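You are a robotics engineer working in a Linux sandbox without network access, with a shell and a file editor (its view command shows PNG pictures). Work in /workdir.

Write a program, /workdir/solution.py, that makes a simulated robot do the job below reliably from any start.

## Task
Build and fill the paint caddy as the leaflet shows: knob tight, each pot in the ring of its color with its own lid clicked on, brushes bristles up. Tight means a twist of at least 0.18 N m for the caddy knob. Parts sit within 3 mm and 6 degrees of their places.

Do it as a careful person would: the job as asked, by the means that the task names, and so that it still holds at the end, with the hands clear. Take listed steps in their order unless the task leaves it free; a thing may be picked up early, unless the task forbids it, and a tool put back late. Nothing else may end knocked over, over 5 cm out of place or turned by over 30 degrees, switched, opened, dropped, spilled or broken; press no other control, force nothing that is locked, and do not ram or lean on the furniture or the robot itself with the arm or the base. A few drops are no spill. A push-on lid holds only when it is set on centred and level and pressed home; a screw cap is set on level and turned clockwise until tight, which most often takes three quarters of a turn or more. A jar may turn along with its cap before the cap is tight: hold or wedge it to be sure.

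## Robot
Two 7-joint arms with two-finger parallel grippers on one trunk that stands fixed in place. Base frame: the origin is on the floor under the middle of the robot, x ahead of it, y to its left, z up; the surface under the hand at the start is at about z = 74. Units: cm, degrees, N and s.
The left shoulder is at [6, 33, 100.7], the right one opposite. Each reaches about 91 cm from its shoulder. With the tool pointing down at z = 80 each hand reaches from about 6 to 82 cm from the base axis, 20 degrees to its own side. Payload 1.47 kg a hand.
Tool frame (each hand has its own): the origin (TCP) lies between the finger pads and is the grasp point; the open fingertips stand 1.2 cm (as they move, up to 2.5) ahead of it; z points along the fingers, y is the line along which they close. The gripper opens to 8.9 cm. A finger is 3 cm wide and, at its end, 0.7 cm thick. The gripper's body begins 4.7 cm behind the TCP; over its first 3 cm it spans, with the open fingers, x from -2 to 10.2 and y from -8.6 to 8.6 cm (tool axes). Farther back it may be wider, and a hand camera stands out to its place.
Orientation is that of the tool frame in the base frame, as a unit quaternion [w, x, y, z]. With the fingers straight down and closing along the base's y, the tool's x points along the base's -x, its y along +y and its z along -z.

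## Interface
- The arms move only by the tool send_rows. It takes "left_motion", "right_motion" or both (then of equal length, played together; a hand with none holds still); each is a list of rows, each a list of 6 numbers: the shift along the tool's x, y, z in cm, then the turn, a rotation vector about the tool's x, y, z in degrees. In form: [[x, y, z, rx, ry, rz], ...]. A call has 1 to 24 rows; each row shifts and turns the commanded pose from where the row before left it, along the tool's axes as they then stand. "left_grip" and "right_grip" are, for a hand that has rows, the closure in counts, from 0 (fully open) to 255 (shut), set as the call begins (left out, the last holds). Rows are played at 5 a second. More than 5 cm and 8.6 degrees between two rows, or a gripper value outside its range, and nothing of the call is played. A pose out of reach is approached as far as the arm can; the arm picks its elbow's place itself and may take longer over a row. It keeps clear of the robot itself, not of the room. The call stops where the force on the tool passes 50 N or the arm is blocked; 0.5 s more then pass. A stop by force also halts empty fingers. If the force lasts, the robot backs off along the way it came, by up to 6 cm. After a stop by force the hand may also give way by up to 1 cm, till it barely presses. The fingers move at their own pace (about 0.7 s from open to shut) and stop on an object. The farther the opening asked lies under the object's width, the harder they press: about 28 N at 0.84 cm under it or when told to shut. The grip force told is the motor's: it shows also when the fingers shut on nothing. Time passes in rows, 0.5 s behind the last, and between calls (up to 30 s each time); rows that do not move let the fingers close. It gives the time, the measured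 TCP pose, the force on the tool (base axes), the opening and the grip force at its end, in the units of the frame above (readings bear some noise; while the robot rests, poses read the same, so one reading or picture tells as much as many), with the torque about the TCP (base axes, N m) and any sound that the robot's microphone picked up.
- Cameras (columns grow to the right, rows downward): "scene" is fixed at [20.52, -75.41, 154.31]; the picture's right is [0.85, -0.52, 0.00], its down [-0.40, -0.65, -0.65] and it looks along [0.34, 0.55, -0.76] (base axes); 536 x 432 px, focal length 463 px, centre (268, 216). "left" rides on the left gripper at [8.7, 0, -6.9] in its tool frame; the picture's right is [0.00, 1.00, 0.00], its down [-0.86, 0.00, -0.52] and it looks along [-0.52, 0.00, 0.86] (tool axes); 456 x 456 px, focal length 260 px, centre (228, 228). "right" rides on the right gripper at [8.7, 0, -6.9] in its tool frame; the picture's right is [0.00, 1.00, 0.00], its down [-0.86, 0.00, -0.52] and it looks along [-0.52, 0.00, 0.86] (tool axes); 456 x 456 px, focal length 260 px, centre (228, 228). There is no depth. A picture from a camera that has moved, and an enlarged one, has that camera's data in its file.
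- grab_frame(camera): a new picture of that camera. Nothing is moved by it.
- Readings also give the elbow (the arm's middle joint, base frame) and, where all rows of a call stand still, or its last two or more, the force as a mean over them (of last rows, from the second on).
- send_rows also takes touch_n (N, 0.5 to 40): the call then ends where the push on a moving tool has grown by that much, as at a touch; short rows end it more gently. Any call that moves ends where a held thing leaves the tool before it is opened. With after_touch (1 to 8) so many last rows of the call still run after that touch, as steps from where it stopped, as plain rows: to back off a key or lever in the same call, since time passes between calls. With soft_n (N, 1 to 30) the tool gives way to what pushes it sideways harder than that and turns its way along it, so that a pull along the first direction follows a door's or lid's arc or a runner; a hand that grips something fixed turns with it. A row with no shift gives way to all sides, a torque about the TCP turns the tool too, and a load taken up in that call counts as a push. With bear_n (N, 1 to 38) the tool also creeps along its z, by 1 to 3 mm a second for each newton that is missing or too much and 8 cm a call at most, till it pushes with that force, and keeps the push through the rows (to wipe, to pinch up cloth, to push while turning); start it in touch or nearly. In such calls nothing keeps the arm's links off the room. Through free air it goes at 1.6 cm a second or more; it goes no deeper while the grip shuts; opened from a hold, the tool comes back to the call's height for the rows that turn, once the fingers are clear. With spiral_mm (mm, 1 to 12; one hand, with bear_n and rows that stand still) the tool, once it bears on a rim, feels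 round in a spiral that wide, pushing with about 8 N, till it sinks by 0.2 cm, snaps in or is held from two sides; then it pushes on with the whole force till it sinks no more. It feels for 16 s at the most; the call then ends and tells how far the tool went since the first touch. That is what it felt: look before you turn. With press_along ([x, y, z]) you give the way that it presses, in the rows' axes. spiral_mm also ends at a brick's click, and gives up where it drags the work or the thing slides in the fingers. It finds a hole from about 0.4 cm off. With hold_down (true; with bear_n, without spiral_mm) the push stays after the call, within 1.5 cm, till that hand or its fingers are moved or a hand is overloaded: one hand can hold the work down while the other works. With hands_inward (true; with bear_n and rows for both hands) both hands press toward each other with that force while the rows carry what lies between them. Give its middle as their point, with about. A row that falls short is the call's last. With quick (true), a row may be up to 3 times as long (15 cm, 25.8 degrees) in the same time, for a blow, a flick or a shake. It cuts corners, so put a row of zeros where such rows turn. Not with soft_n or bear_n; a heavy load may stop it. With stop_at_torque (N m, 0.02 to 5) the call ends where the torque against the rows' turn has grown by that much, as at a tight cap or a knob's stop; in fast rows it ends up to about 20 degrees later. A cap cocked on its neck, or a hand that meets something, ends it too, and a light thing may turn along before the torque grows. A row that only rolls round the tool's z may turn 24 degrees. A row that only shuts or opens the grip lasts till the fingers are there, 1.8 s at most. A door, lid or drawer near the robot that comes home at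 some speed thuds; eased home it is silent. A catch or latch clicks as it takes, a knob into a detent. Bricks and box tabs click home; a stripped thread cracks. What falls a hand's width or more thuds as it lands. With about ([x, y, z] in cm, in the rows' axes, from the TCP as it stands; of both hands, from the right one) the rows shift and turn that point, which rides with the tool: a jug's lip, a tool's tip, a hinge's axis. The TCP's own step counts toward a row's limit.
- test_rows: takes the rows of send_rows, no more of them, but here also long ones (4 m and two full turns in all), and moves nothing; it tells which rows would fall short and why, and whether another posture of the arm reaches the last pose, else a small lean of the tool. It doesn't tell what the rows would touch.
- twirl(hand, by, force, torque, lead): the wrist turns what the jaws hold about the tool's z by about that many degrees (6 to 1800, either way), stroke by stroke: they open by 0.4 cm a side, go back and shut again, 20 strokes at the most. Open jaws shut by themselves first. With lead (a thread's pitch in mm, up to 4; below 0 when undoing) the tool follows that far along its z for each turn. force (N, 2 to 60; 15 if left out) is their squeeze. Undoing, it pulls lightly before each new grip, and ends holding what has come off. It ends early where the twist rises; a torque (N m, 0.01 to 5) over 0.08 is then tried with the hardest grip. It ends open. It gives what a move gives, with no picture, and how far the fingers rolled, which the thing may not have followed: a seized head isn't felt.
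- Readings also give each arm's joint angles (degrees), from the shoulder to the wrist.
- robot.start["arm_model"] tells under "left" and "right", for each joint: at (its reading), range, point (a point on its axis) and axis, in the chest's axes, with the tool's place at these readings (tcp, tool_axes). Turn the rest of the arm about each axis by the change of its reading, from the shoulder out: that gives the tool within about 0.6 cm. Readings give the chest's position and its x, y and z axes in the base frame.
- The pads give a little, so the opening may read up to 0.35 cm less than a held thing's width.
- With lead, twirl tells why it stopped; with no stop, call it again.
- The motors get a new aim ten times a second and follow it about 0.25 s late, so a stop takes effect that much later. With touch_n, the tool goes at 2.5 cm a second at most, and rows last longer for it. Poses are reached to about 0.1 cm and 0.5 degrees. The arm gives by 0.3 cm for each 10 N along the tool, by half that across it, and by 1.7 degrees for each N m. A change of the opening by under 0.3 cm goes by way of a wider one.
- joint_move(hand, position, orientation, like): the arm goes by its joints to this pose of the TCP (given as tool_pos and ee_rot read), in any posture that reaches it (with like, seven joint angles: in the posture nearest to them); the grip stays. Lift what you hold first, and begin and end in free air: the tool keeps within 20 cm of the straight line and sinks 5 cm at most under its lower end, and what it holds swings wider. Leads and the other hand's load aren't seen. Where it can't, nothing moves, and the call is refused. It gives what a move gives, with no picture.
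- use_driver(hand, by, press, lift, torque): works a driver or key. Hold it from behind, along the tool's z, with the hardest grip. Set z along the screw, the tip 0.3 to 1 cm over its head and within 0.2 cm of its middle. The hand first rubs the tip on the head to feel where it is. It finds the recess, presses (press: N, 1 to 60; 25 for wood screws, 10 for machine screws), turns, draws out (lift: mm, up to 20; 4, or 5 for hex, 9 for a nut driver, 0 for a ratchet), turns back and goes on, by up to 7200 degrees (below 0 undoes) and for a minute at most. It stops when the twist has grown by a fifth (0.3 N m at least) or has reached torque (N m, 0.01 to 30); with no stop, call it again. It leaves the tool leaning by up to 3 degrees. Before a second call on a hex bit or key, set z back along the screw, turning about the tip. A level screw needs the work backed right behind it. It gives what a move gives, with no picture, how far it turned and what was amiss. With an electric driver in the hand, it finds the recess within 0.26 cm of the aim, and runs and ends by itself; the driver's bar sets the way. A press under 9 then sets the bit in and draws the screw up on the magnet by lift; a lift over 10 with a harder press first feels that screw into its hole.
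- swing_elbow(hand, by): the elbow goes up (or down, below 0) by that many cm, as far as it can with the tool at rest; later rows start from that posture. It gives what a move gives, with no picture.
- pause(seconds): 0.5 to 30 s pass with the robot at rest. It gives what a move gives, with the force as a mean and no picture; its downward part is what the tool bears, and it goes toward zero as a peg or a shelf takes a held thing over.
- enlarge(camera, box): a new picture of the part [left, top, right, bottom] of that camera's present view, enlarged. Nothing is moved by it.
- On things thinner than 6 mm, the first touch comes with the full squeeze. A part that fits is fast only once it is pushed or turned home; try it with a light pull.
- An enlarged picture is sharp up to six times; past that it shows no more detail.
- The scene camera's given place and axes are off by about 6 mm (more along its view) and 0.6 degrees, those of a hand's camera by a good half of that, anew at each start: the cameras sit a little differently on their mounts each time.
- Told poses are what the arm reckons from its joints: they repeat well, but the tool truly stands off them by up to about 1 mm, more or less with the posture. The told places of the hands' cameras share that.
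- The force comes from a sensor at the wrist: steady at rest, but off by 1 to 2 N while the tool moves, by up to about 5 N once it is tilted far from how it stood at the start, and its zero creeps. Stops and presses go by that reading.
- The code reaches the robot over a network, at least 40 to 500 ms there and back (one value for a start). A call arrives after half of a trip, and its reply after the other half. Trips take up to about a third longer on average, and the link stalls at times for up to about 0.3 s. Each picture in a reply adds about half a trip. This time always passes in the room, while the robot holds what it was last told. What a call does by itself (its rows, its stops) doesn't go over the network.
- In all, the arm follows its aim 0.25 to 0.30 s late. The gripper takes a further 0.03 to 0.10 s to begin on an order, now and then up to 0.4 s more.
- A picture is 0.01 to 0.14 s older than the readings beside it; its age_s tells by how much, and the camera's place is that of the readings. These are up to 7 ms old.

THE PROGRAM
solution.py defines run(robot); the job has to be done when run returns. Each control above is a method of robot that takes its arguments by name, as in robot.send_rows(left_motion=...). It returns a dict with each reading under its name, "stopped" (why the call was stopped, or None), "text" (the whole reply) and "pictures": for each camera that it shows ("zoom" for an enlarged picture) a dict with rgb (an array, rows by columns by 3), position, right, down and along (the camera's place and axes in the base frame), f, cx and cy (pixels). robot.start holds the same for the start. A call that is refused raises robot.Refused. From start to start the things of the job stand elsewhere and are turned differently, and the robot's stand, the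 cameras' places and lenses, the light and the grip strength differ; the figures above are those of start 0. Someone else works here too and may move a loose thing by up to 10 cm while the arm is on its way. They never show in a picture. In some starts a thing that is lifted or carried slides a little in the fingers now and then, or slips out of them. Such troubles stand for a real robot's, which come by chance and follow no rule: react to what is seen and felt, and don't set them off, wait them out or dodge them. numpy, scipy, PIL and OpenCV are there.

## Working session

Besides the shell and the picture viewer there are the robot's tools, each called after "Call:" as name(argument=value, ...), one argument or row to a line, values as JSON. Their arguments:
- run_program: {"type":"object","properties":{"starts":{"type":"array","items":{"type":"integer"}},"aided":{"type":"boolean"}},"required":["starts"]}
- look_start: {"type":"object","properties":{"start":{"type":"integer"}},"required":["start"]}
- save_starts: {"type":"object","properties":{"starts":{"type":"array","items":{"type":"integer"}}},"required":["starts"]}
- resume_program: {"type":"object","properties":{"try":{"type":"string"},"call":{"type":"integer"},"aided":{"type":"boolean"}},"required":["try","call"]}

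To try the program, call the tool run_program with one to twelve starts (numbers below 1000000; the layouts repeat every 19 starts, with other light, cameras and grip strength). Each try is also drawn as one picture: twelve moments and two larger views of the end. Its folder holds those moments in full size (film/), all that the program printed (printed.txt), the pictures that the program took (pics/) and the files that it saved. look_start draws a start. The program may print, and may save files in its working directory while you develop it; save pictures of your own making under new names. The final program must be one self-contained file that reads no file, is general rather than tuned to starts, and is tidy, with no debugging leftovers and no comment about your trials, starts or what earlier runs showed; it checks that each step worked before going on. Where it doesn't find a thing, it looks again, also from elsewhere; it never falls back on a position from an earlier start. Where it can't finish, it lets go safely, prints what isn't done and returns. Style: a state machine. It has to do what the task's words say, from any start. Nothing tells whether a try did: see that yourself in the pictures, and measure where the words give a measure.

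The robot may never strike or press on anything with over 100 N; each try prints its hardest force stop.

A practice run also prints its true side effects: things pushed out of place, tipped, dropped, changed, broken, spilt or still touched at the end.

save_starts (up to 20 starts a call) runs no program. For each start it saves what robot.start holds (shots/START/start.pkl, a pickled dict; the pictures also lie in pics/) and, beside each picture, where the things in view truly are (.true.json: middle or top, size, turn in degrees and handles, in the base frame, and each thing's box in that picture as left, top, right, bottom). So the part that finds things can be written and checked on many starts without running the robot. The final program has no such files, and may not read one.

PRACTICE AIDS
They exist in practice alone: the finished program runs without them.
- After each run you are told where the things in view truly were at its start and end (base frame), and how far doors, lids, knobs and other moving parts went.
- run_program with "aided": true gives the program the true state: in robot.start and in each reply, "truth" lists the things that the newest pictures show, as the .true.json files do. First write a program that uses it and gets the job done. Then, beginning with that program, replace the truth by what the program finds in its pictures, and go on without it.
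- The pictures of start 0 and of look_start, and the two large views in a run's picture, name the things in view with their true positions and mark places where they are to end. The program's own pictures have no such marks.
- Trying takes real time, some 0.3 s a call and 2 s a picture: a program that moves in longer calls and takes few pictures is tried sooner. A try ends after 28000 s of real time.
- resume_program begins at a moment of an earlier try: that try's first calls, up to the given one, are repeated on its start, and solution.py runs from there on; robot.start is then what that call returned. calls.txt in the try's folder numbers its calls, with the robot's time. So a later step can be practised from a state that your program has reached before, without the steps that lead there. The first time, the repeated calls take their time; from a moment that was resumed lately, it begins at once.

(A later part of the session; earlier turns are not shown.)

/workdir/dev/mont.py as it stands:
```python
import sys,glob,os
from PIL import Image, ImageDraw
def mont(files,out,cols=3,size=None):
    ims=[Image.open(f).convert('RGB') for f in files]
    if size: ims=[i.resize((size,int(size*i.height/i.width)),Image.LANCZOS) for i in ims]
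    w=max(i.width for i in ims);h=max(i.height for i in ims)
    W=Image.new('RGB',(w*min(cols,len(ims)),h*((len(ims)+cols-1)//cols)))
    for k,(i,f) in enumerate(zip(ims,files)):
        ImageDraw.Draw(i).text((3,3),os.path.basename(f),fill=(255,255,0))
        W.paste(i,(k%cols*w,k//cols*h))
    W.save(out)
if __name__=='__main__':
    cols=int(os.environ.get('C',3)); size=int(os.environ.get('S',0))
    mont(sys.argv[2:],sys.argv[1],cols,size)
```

```bash
cd /workdir; d=$(ls -d runs/* | tail -1); grep -v '^zoom' $d/printed.txt | sed -n '/GRIP/,$p' | cut -c1-260;  C=5 S=330 python3 dev/mont.py /tmp/a.png $d/z_{g,k,p,l,b}?.png $d/z_z.png
```

```text
GRIP
go t 56.2 p [69.1  28.02 94.39] err [-0.2  -0.08 -0.01] F [-0.1, -0.2, 0.2] M [0.02, -0.02, 0.0] o 3.44 0.0 |  []
go t 57.5 p [69.14 28.13 86.  ] err [-0.16  0.03  0.  ] F [-0.1, -0.3, 0.7] M [0.05, -0.02, 0.0] o 3.44 0.0 |  []
[('carrying grip', [69.3, 28.1, 76.0])]
go t 59.1 p [69.14 28.09 87.99] err [-0.16 -0.01 -0.01] F [0.2, 0.1, 0.6] M [0.0, 0.03, -0.01] o 4.25 0.0 |  []
go t 63.6 p [69.14 28.09 78.42] err [-0.16 -0.01 -0.03] F [0.0, -0.4, 0.4] M [0.07, 0.0, 0.0] o 4.25 0.1 |  []
jaw t 64.8 p [69.15 28.09 78.43] err [-0.15 -0.01 -0.02] F [-0.4, -0.1, 0.3] M [0.02, -0.07, 0.0] o 2.66 27.4 |  []
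go t 66.7 p [69.09 28.09 96.47] err [-0.21 -0.01  0.02] F [-0.5, -0.6, 0.6] M [0.1, -0.06, 0.0] o 2.66 27.9 |  []
go t 69.6 p [56.76 -9.23 95.84] err [-0.12 -0.05 -0.16] F [-0.8, -0.1, -0.3] M [0.02, -0.11, 0.0] o 2.66 28.3 |  []
go t 70.8 p [56.71 -9.18 93.83] err [-0.17  0.   -0.17] F [-0.3, -0.1, -0.1] M [0.03, -0.05, -0.01] o 2.66 27.7 |  []
go t 74.5 p [56.9  -9.16 87.24] err [0.02 0.02 0.24] F [0.8, 0.5, 1.3] M [0.08, -0.04, 0.0] o 2.66 28.1 | stopped in row 7 (left hand): the force on the tool changed  []
jaw t 75.9 p [56.81 -9.18 87.21] err [-0.09 -0.02 -0.03] F [-0.2, -0.3, 0.7] M [0.05, -0.03, 0.0] o 4.0 0.0 |  []
go t 77.1 p [56.79 -9.23 95.22] err [-0.11 -0.07 -0.02] F [-0.3, -0.3, 0.8] M [0.07, -0.04, 0.0] o 4.0 0.1 |  []
KNOB
go t 80.2 p [49.52 30.92 95.35] err [-0.23 -0.12  0.11] F [-0.4, -0.4, 0.1] M [0.07, -0.05, 0.0] o 4.59 0.1 |  []
go t 88.0 p [49.55 31.05 77.55] err [-0.2   0.01  0.1 ] F [-0.6, 0.1, 0.3] M [0.0, -0.08, 0.01] o 4.59 0.1 |  []
jaw t 89.3 p [49.49 30.97 77.56] err [-0.26 -0.07  0.11] F [-0.5, -0.6, 0.7] M [0.02, -0.02, 0.0] o 2.96 27.8 |  []
go t 91.0 p [49.53 31.01 95.64] err [-0.22 -0.03  0.19] F [0.1, -0.4, -0.4] M [0.06, 0.02, -0.01] o 2.96 28.1 |  []
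go t 93.9 p [56.77 -9.24 94.89] err [-0.11 -0.06 -0.11] F [-0.3, -0.4, -0.8] M [0.09, -0.05, 0.01] o 2.96 28.2 |  []
go t 95.0 p [56.78 -9.22 92.9 ] err [-0.1  -0.04 -0.1 ] F [0.1, 0.0, -0.4] M [0.0, 0.03, -0.01] o 2.96 28.5 |  []
go t 96.6 p [56.89 -9.16 91.15] err [0.01 0.02 1.15] F [-0.7, 0.7, -1.0] M [-0.03, -0.08, -0.01] o 2.92 28.1 | stopped in row 5 (left hand): the force on the tool changed  []
twirl t 159.4 p [56.85 -9.11 91.17] err [-0.04  0.05  0.02] F [-0.9, -0.4, 0.0] M [0.05, -0.12, 0.0] o 4.44 0.1 |  ['fingers rolled: 1020.0', 'strokes: 7']
67.7495129108429
twirl t 221.2 p [56.87 -9.07 90.99] err [ 0.02  0.04 -0.18] F [-0.7, -0.3, -0.2] M [0.06, -0.1, -0.01] o 4.44 0.0 |  ['fingers rolled: 900.0', 'strokes: 6']
78.27733612060547
twirl t 265.5 p [56.9  -9.12 90.91] err [ 0.03 -0.05 -0.08] F [-0.6, -0.6, 0.2] M [0.09, -0.08, 0.0] o 4.44 0.0 | the twist at the wrist rose to the torque asked for ['fingers rolled: 362.0', 'strokes: 5', 'stopped: the twist at the wrist rose to the torque as
57.79331111907959
go t 267.0 p [56.86 -9.13 98.93] err [-0.04 -0.01  0.02] F [-0.4, 0.0, 0.3] M [0.02, -0.05, 0.0] o 4.44 0.2 |  []
POT
jmove left [47.6 18.3 98. ] err [-0.02  0.02 -0.01] t=269.2 real 3.2 stop=None J=[19.9, -6.0, -0.4, 121.6, -0.2, 64.2, -40.3]
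go t 270.7 p [47.62 18.34 97.99] err [-0.03 -0.01 -0.01] F [-0.5, -0.4, -0.2] M [0.07, -0.06, 0.0] o 5.25 0.1 |  []
go t 279.3 p [47.66 18.37 78.09] err [ 0.01  0.02 -0.06] F [-0.4, -0.4, 0.1] M [0.07, -0.04, 0.0] o 5.25 0.1 |  []
jaw t 281.2 p [47.66 18.37 78.11] err [ 0.01  0.02 -0.04] F [-0.8, 0.4, 0.0] M [-0.06, -0.13, 0.0] o 3.55 27.5 |  []
go t 282.9 p [47.64 18.36 96.12] err [-0.01  0.01 -0.03] F [-0.5, -0.5, -0.3] M [0.08, -0.06, -0.01] o 3.55 27.6 |  []
go t 285.9 p [49.61 -9.05 96.  ] err [0.03 0.   0.  ] F [-0.5, -0.2, -0.4] M [0.03, -0.08, 0.0] o 3.55 27.3 |  []
go t 287.4 p [49.57 -9.04 85.09] err [-0.01  0.01  0.09] F [-1.0, -0.7, -0.6] M [0.11, -0.12, 0.01] o 3.55 28.0 |  []
go t 288.7 p [49.59 -9.04 82.01] err [0.01 0.01 0.01] F [-0.8, -0.4, -0.6] M [0.06, -0.11, 0.0] o 3.55 27.5 |  []
go t 290.6 p [49.63 -9.03 79.91] err [0.05 0.02 0.41] F [-0.3, -0.6, 0.0] M [0.1, -0.06, 0.0] o 3.55 27.7 | stopped in row 5 (left hand): the force on the tool changed  []
jaw t 291.9 p [49.63 -9.03 79.9 ] err [ 0.    0.   -0.01] F [-0.3, -0.4, -0.2] M [0.05, -0.04, 0.0] o 4.85 0.1 |  []
go t 293.4 p [49.53 -8.95 95.86] err [-0.1   0.08 -0.05] F [-0.9, -0.1, -0.6] M [0.03, -0.12, 0.0] o 4.85 0.1 |  []
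go t 297.2 p [ 40.1   40.14 104.92] err [ 0.1   0.14 -0.08] F [-0.9, -0.5, -0.3] M [0.07, -0.13, 0.0] o 4.85 0.0 |  []
LID
go t 300.5 p [ 52.12 -24.97  98.08] err [0.12 0.03 0.08] F [-0.3, 0.3, -0.3] M [-0.04, -0.06, 0.01] o 8.88 0.1 |  []
[('red pot lid', [52.0, -25.0, 74.6])]
go t 301.9 p [ 52.1  -25.01  98.04] err [ 0.1  -0.01  0.04] F [-0.2, -0.4, -0.3] M [0.04, -0.04, 0.01] o 5.7 0.1 |  []
go t 311.1 p [ 51.99 -24.99  76.72] err [-0.01  0.01 -0.03] F [-0.1, 0.0, -0.3] M [-0.01, -0.03, 0.01] o 5.7 0.0 |  []
jaw t 312.4 p [ 52.   -24.99  76.75] err [0.   0.01 0.  ] F [-0.1, -0.3, -0.1] M [0.04, -0.02, 0.02] o 4.07 28.6 |  []
go t 314.1 p [ 51.97 -25.02  94.85] err [-0.03 -0.02  0.1 ] F [0.0, -0.5, -0.2] M [0.07, 0.0, 0.02] o 4.07 28.2 |  []
go t 315.7 p [49.6  -9.09 94.06] err [ 0.02 -0.04  0.06] F [-0.4, -0.3, -0.5] M [0.03, -0.05, 0.01] o 4.07 27.8 |  []
go t 316.8 p [49.63 -9.04 87.05] err [0.05 0.01 0.05] F [-0.1, -0.2, -0.4] M [0.03, -0.02, 0.01] o 4.07 27.0 |  []
go t 318.0 p [49.59 -9.   84.04] err [0.01 0.05 0.04] F [-0.5, -0.1, -0.4] M [0.02, -0.06, 0.0] o 4.07 27.9 |  []
go t 319.9 p [49.63 -9.01 81.7 ] err [0.05 0.04 1.2 ] F [-0.6, 0.4, -0.4] M [0.01, 0.0, 0.01] o 4.07 28.0 | stopped in row 7 (right hand): the force on the tool changed ['heard: snap']
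go t 321.5 p [49.63 -9.02 81.66] err [ 0.   -0.01  0.06] F [-1.0, 0.5, -0.7] M [0.02, -0.05, 0.01] o 4.07 28.0 |  []
go t 322.8 p [49.63 -9.01 81.65] err [0.   0.   0.15] F [-0.9, -0.2, 2.1] M [0.06, -0.04, 0.0] o 4.07 28.0 |  []
go t 324.1 p [49.63 -9.01 81.66] err [0.   0.   0.26] F [-1.4, -0.8, 4.4] M [0.03, 0.01, 0.02] o 4.07 27.5 |  []
go t 325.3 p [49.63 -9.01 81.66] err [0.   0.   0.36] F [-1.1, 0.1, 5.9] M [0.04, 0.03, 0.02] o 4.07 28.0 |  []
go t 326.6 p [49.65 -8.99 81.66] err [0.02 0.02 0.46] F [-2.2, -0.8, 8.0] M [0.04, 0.08, 0.01] o 4.07 27.8 |  []
go t 327.9 p [49.65 -8.98 81.66] err [0.02 0.03 0.56] F [-2.6, -1.5, 9.9] M [0.08, 0.13, 0.02] o 4.07 28.1 |  []
go t 329.2 p [49.66 -8.96 81.65] err [0.03 0.05 0.65] F [-3.5, -1.3, 11.9] M [-0.03, 0.11, 0.01] o 4.07 27.2 |  []
go t 330.4 p [49.69 -8.94 81.61] err [0.06 0.07 0.71] F [-4.4, -1.6, 13.4] M [-0.05, 0.07, 0.0] o 4.07 27.6 |  []
go t 331.7 p [49.7  -8.93 81.53] err [0.07 0.08 0.73] F [-4.7, -2.0, 14.3] M [-0.01, 0.08, -0.02] o 4.07 27.9 |  []
go t 333.0 p [49.69 -8.89 81.41] err [0.06 0.12 0.71] F [-5.0, -1.8, 14.3] M [-0.03, 0.06, -0.02] o 4.03 27.5 |  []
go t 334.2 p [49.68 -8.88 81.41] err [0.05 0.13 0.81] F [-5.0, -1.3, 15.7] M [0.03, 0.03, 0.0] o 4.03 27.3 |  []
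go t 335.5 p [49.68 -8.88 81.4 ] err [0.05 0.13 0.9 ] F [-5.8, -1.5, 17.6] M [-0.03, 0.06, 0.01] o 4.03 28.0 |  []
go t 336.7 p [49.67 -8.9  81.41] err [0.04 0.11 0.41] F [-1.6, 0.7, 7.4] M [0.06, -0.06, 0.02] o 4.03 28.0 |  []
jaw t 338.2 p [49.66 -8.92 81.42] err [0.03 0.09 0.42] F [0.0, -0.1, -0.1] M [0.01, -0.01, 0.01] o 5.33 0.2 |  []
go t 339.2 p [49.68 -9.07 86.01] err [ 0.05 -0.06  0.01] F [0.2, -0.5, -0.5] M [0.04, 0.01, 0.02] o 5.33 0.1 |  []
go t 341.3 p [ 49.59  -8.99 103.95] err [-0.04  0.02 -0.05] F [-0.2, -0.3, -0.6] M [0.02, -0.03, 0.01] o 5.33 0.0 |  []
BRUSH
go t 344.8 p [ 65.61 -24.46 100.05] err [0.01 0.04 0.05] F [0.0, -0.1, -0.2] M [0.0, 0.01, 0.02] o 3.0 0.0 |  []
go t 350.2 p [ 65.53 -24.52  88.94] err [-0.07 -0.02  0.14] F [-0.2, -0.3, -0.4] M [0.04, -0.02, 0.02] o 3.0 0.1 |  []
jaw t 351.3 p [ 65.52 -24.52  88.94] err [-0.08 -0.02  0.14] F [-0.5, -0.1, -0.3] M [0.0, -0.07, 0.02] o 1.29 27.6 |  []
go t 353.2 p [ 65.57 -24.49 105.82] err [-0.03  0.01  0.02] F [0.0, 0.0, -0.9] M [0.0, -0.01, 0.02] o 1.29 27.9 |  []
go t 355.1 p [ 59.12 -11.48 106.09] err [0.02 0.   0.09] F [-0.2, -0.3, -0.8] M [0.03, -0.03, 0.01] o 1.29 28.2 |  []
go t 356.3 p [ 59.11 -11.45 100.07] err [0.01 0.03 0.07] F [-0.1, 0.0, -0.1] M [-0.01, -0.01, 0.02] o 1.29 27.8 |  []
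go t 361.9 p [ 59.15 -11.49  90.13] err [ 0.05 -0.01  0.63] F [-0.2, -0.1, 0.3] M [0.05, -0.12, 0.02] o 1.29 27.9 | stopped in row 21 (right hand): the force on the tool change []
jaw t 363.3 p [ 59.15 -11.49  90.12] err [ 0.    0.   -0.01] F [-0.4, -0.1, -0.2] M [0.0, -0.05, 0.02] o 2.63 0.0 |  []
go t 364.6 p [ 59.1  -11.56 100.01] err [-0.05 -0.07 -0.12] F [-0.4, -0.2, -1.1] M [0.0, -0.05, 0.03] o 2.63 0.0 |  []
```

View /tmp/a.png

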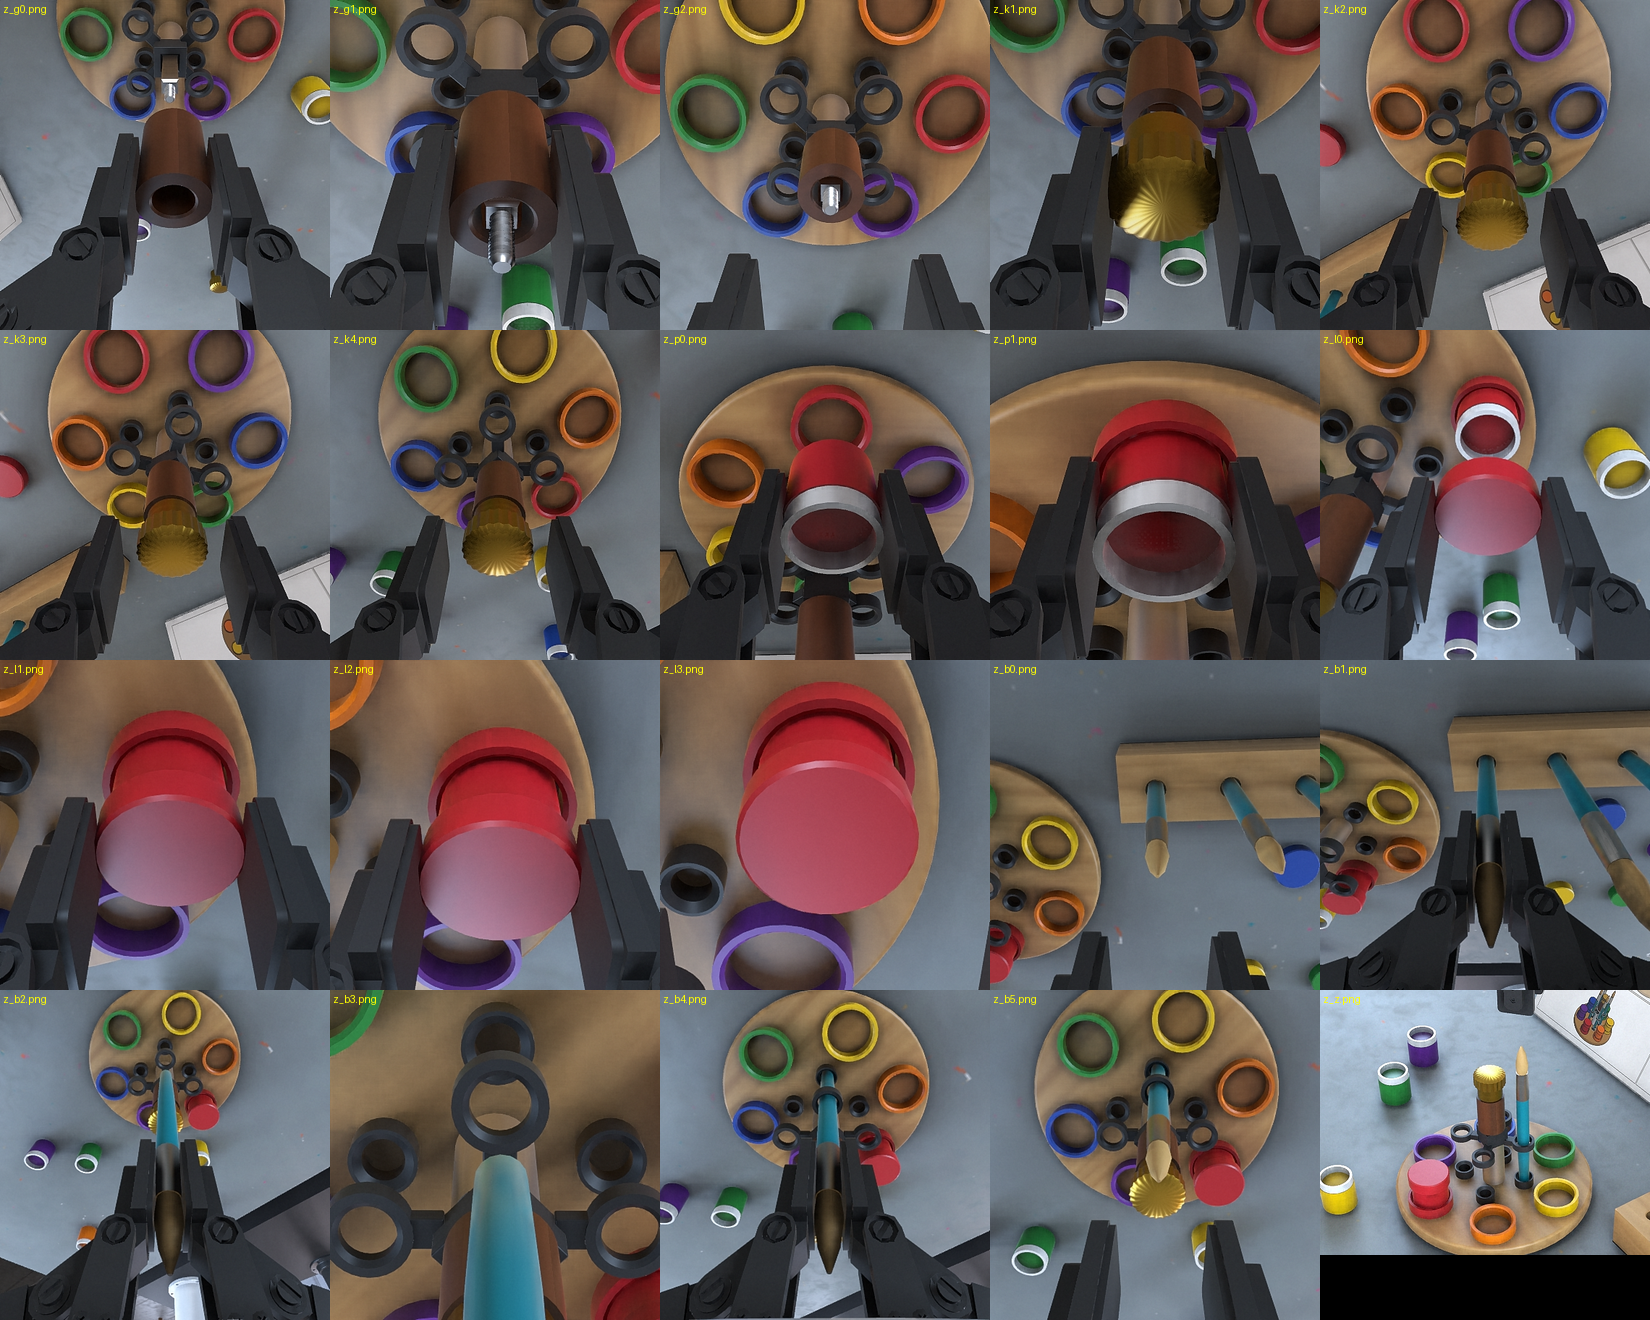

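```bash
cd /workdir && ls && ls dev runs shots | head -80 && cat dev/base.py && cat dev/p0.py && cat dev/p1.py
```

```text
dev
pics
runs
shots
solution.py
start0
dev:
base.py
e1.py
e2.py
e3.py
e4.py
m1.py
m2.py
m3.py
meas.py
mont.py
p0.py
p1.py

runs:
002_start12
003_start12
004_start12
005_start12
006_start12
007_start12
008_start12
009_start12

shots:
0
1
10
11
12
13
14
15
16
17
18
2
3
4
5
6
7
8
9
import numpy as np, time, pickle
from scipy.spatial.transform import Rotation as Rot
from PIL import Image
def q2R(q): return Rot.from_quat([q[1],q[2],q[3],q[0]]).as_matrix()
def R2q(R):
    x,y,z,w=Rot.from_matrix(R).as_quat(); return [w,x,y,z]
DOWN=np.diag([-1.,1,-1])
def ori(yaw,tilt=0):
    # yaw 0: camera on the robot's side; tilt>0: camera goes lower (fingers point away from the camera side)
    return Rot.from_euler('z',yaw,degrees=True).as_matrix()@Rot.from_euler('y',-tilt,degrees=True).as_matrix()@DOWN
class B:
    def __init__(s,robot):
        s.r=robot; s.st=dict(robot.start); s.log=[]
    def upd(s,r):
        s.st.update({k:v for k,v in r.items() if k!='pictures'}); return r
    def pose(s,h): return np.array(s.st[h+'_tool_pos']),q2R(s.st[h+'_ee_rot'])
    def rows(s,p0,R0,p1,R1,step=4.0,ang=8.0):
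        rv=Rot.from_matrix(R0.T@R1).as_rotvec()
        n=int(max(1,np.ceil(np.linalg.norm(p1-p0)/step),np.ceil(np.degrees(np.linalg.norm(rv))/ang)))
        out=[];R=R0
        for i in range(n):
            out.append([*map(float,R.T@(p1-p0)/n),*map(float,np.degrees(rv)/n)])
            R=R@Rot.from_rotvec(rv/n).as_matrix()
        return out
    def move(s,h,p,R=None,grip=None,step=4.0,**kw):
        p0,R0=s.pose(h); p=np.array(p,float)
        if R is None: R=R0
        rows=s.rows(p0,R0,p,R,step)
        for i in range(0,len(rows),24):
            a={h+'_motion':rows[i:i+24]}
            if grip is not None: a[h+'_grip']=int(grip)
            t=time.time()
            r=s.upd(s.r.send_rows(**a,**kw))
            p1,R1=s.pose(h)
            print(f"move {h} {np.round(p,2)} err {np.round(p1-p,2)} ang {np.degrees(Rot.from_matrix(R.T@R1).magnitude()):.2f} t={r['time_s']} real {time.time()-t:.1f} stop={r['stopped']} F={r[h+'_wrist_force']} open={r[h+'_opening']} pics={list(r.get('pictures',{}))} J={r[h+'_joint angles']}")
            if r['stopped']: break
        return r
    def jmove(s,h,p,R,like=None):
        kw={} if like is None else {'like':[float(x) for x in like]}
        t=time.time()
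        r=s.upd(s.r.joint_move(hand=h,position=[float(x) for x in p],orientation=[float(x) for x in R2q(R)],**kw))
        p1,R1=s.pose(h)
        print(f"jmove {h} {np.round(p,2)} err {np.round(p1-p,2)} t={r['time_s']} real {time.time()-t:.1f} stop={r['stopped']} J={r[h+'_joint angles']}")
        return r
    def keep(s,p,name,cam):
        d=dict(p); d['name']=name; d['cam']=cam; d['st']={k:v for k,v in s.st.items() if k not in('pictures','arm_model')}
        s.log.append(d); Image.fromarray(p['rgb']).save(f'z_{name}.png'); return p
    def grab(s,cam,name):
        t=time.time(); r=s.r.grab_frame(camera=cam); print('grab',name,round(time.time()-t,1)); return s.keep(r['pictures'][cam],name,cam)
    def cam(s,h):
        p,R=s.pose(h)
        al=np.array([-0.5179,0,0.8554]); dn=np.array([-0.8554,0,-0.5179])
        return dict(position=p+R@[8.7,0,-6.9],right=R[:,1],down=R@dn,along=R@al,f=259.8,cx=228,cy=228)
    def zoom_at(s,cam,P,half,name):
        c=s.cam(cam) if cam!='scene' else s.r.start['pictures']['scene']
        d=np.array(P)-c['position']; z=d@c['along']
        u=c['cx']+c['f']*(d@c['right'])/z; v=c['cy']+c['f']*(d@c['down'])/z; w=max(38,c['f']*half/z)
        W,H=(456,456) if cam!='scene' else (536,432)
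        u=np.clip(u,w,W-w); v=np.clip(v,w,H-w)
        t=time.time(); r=s.r.enlarge(camera=cam,box=[int(u-w),int(v-w),int(u+w),int(v+w)]); print('zoom',name,round(time.time()-t,1))
        return s.keep(r['pictures']['zoom'],name,cam)
    def dump(s): pickle.dump(s.log,open('log.pkl','wb'))
def att(yaw,lean=0): return Rot.from_euler('ZY',[yaw,-lean],degrees=True).as_matrix()@np.diag([1.,-1,-1])
def cnt(w): return int(np.clip(round(255*(1-w/8.89)),0,255))
class A:
    def __init__(s,b,h):
        s.b=b;s.h=h;s.p,s.R=b.pose(h)
    def rep(s,tag,r):
        s.b.upd(r);h=s.h;p,R=s.b.pose(h)
        extra=[l for l in r['text'].split('\n') if not l.startswith(('left_','right_','chest','time_s','left joints','right joints'))]
        print(tag,'t',r['time_s'],'p',p,'err',np.round(p-s.p,2),'F',r[h+'_wrist_force'],'M',r[h+'_moment'],'o',r[h+'_opening'],r[h+'_gripper_force'],'|',(r['stopped'] or '')[:60],[e[:90] for e in extra if not e.startswith('stopped in')])
        return r
    def sync(s): s.p,s.R=s.b.pose(s.h)
    def go(s,p,R=None,w=None,step=4,still=0,**kw):
        p=np.array(p,float);R=s.R if R is None else R
        rows=s.b.rows(s.p,s.R,p,R,step)+[[0]*6]*still
        s.p,s.R=p,R
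        for i in range(0,len(rows),24):
            a={s.h+'_motion':rows[i:i+24]}
            if w is not None: a[s.h+'_grip']=cnt(w)
            r=s.rep('go',s.b.r.send_rows(**a,**kw))
            if r['stopped']: s.sync(); break
        return r
    def dz(s,d,**kw): return s.go(s.p+[0,0,d],**kw)
    def jaw(s,w): return s.rep('jaw',s.b.r.send_rows(**{s.h+'_motion':[[0]*6],s.h+'_grip':cnt(w)}))
    def jm(s,p,R,like):
        s.b.jmove(s.h,np.array(p,float),R,like); s.p,s.R=np.array(p,float),R
    def shot(s,name,P=None,half=5):
        s.b.zoom_at(s.h,s.p+[0,0,-3] if P is None else P,half,name)
    def pick(s,xy,ztip,w,yaw,lift):
        s.go([*xy,max(s.p[2],88)],att(yaw),w=w+1.6)
        s.go([*xy,ztip+2.45],touch_n=5)
        s.jaw(0); s.dz(lift)
def run(robot):
    b=B(robot);L=A(b,'left');Rt=A(b,'right')
    Rt.jm([40,-45,105],att(0),[-20,0,0,110,0,70,0])
    L.jm([45,15,100],att(-60),[25,0,0,110,0,70,-35])
    C=np.array([56.88,-9.18]); o=np.array([.13,-.1])
    def where(n):
        t=robot.grab_frame(camera='scene')['truth']
        t=t['things'] if isinstance(t,dict) else t
        print([(x['name'],x['centre']) for x in t if n in x['name']])
        return [np.array(x['centre'][:2]) for x in t if x['name']==n][0]
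    print('SPACER')
    L.pick(o+[49.16,10.0],77.9,2.3,-50,17); L.go([*C,97.5],att(-91))
    L.dz(-3); L.go([*C,83.6],touch_n=4,step=1); L.jaw(3.5); L.dz(12)
    print('HOLDER')
    L.pick(o+[71.25,19.77],74.9,2.3,-69.6,17); L.go([*C,94.5],att(-91))
    L.dz(-2); L.go([*C,84],touch_n=4,step=1); L.jaw(3.5); L.dz(10)
    print('GRIP')
    L.go([69.3,28.1,94.4],att(-70)); L.go([69.3,28.1,86]); g=where('carrying grip')
    L.pick(g,76,2.7,-70,18); L.go([*C,96],att(-91)); L.shot('g0',half=7)
    L.dz(-2); L.go([*C,87],touch_n=4,step=1); L.shot('g1'); L.jaw(4); L.dz(8); L.shot('g2',[*C,83],8)
    print('KNOB')
    L.pick(o+[49.62,31.14],75,3,-70,18); L.go([*C,95],att(-91))
    L.dz(-2); L.go([*C,90],touch_n=3,step=.5); L.shot('k1')
    for i in range(5):
        t=time.time(); r=L.rep('twirl',robot.twirl(hand='left',by=1440,torque=.25,lead=1.0)); print(time.time()-t); L.sync(); L.shot(f'k{2+i}',[*C,84],10)
        if r['stopped']: break
    L.dz(8)
    print('POT')
    L.jm([47.6,18.3,98],att(-60),[25,0,0,110,0,70,-35])
    ring=C+7.3*np.array([np.cos(np.radians(179)),np.sin(np.radians(179))])
    L.pick(o+[47.52,18.45],75.7,3.6,-90,18); L.go([*ring,96],att(-179)); L.go([*ring,85]); L.shot('p0',half=7)
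    L.dz(-3); L.go([*ring,79.5],touch_n=4,step=.5); L.shot('p1'); L.jaw(4.8); L.dz(16)
    L.go([40,40,105],att(-60))
    print('LID')
    Rt.go([52,-25,98],att(-100)); g=where('red pot lid')
    Rt.pick(g,74.3,4.1,-100,18); Rt.go([*ring,94],att(-110)); Rt.go([*ring,87]); Rt.shot('l0',half=7)
    Rt.dz(-3); Rt.go([*ring,80.5],touch_n=3,step=.5); Rt.shot('l1')
    for i in range(12):
        r=Rt.dz(-.1,still=2)
        if abs(r['right_wrist_force'][2])>35: break
    Rt.shot('l2'); Rt.dz(.5); Rt.jaw(5.3); Rt.dz(5); Rt.shot('l3',[*ring,79],4); Rt.dz(18)
    print('BRUSH')
    g=np.array([65.6,-24.5])
    Rt.go([*g,100],att(0),w=3); Rt.shot('b0',[*g,85],10); Rt.go([*g,88.8],touch_n=5); Rt.jaw(0); Rt.shot('b1',half=9); Rt.dz(17)
    a=np.radians(-91+45); s=C+3.2*np.array([np.cos(a),np.sin(a)])
    Rt.go([*s,106],att(-46)); Rt.go([*s,100]); Rt.shot('b2',half=9); Rt.shot('b3',[*s,84],3)
    Rt.go([*s,89.5],touch_n=3,step=.5); Rt.shot('b4',half=9); Rt.jaw(2.6); Rt.dz(10); Rt.shot('b5',[*C,84],11)
    b.zoom_at('scene',[*C,83],13,'z')
    b.dump()
```

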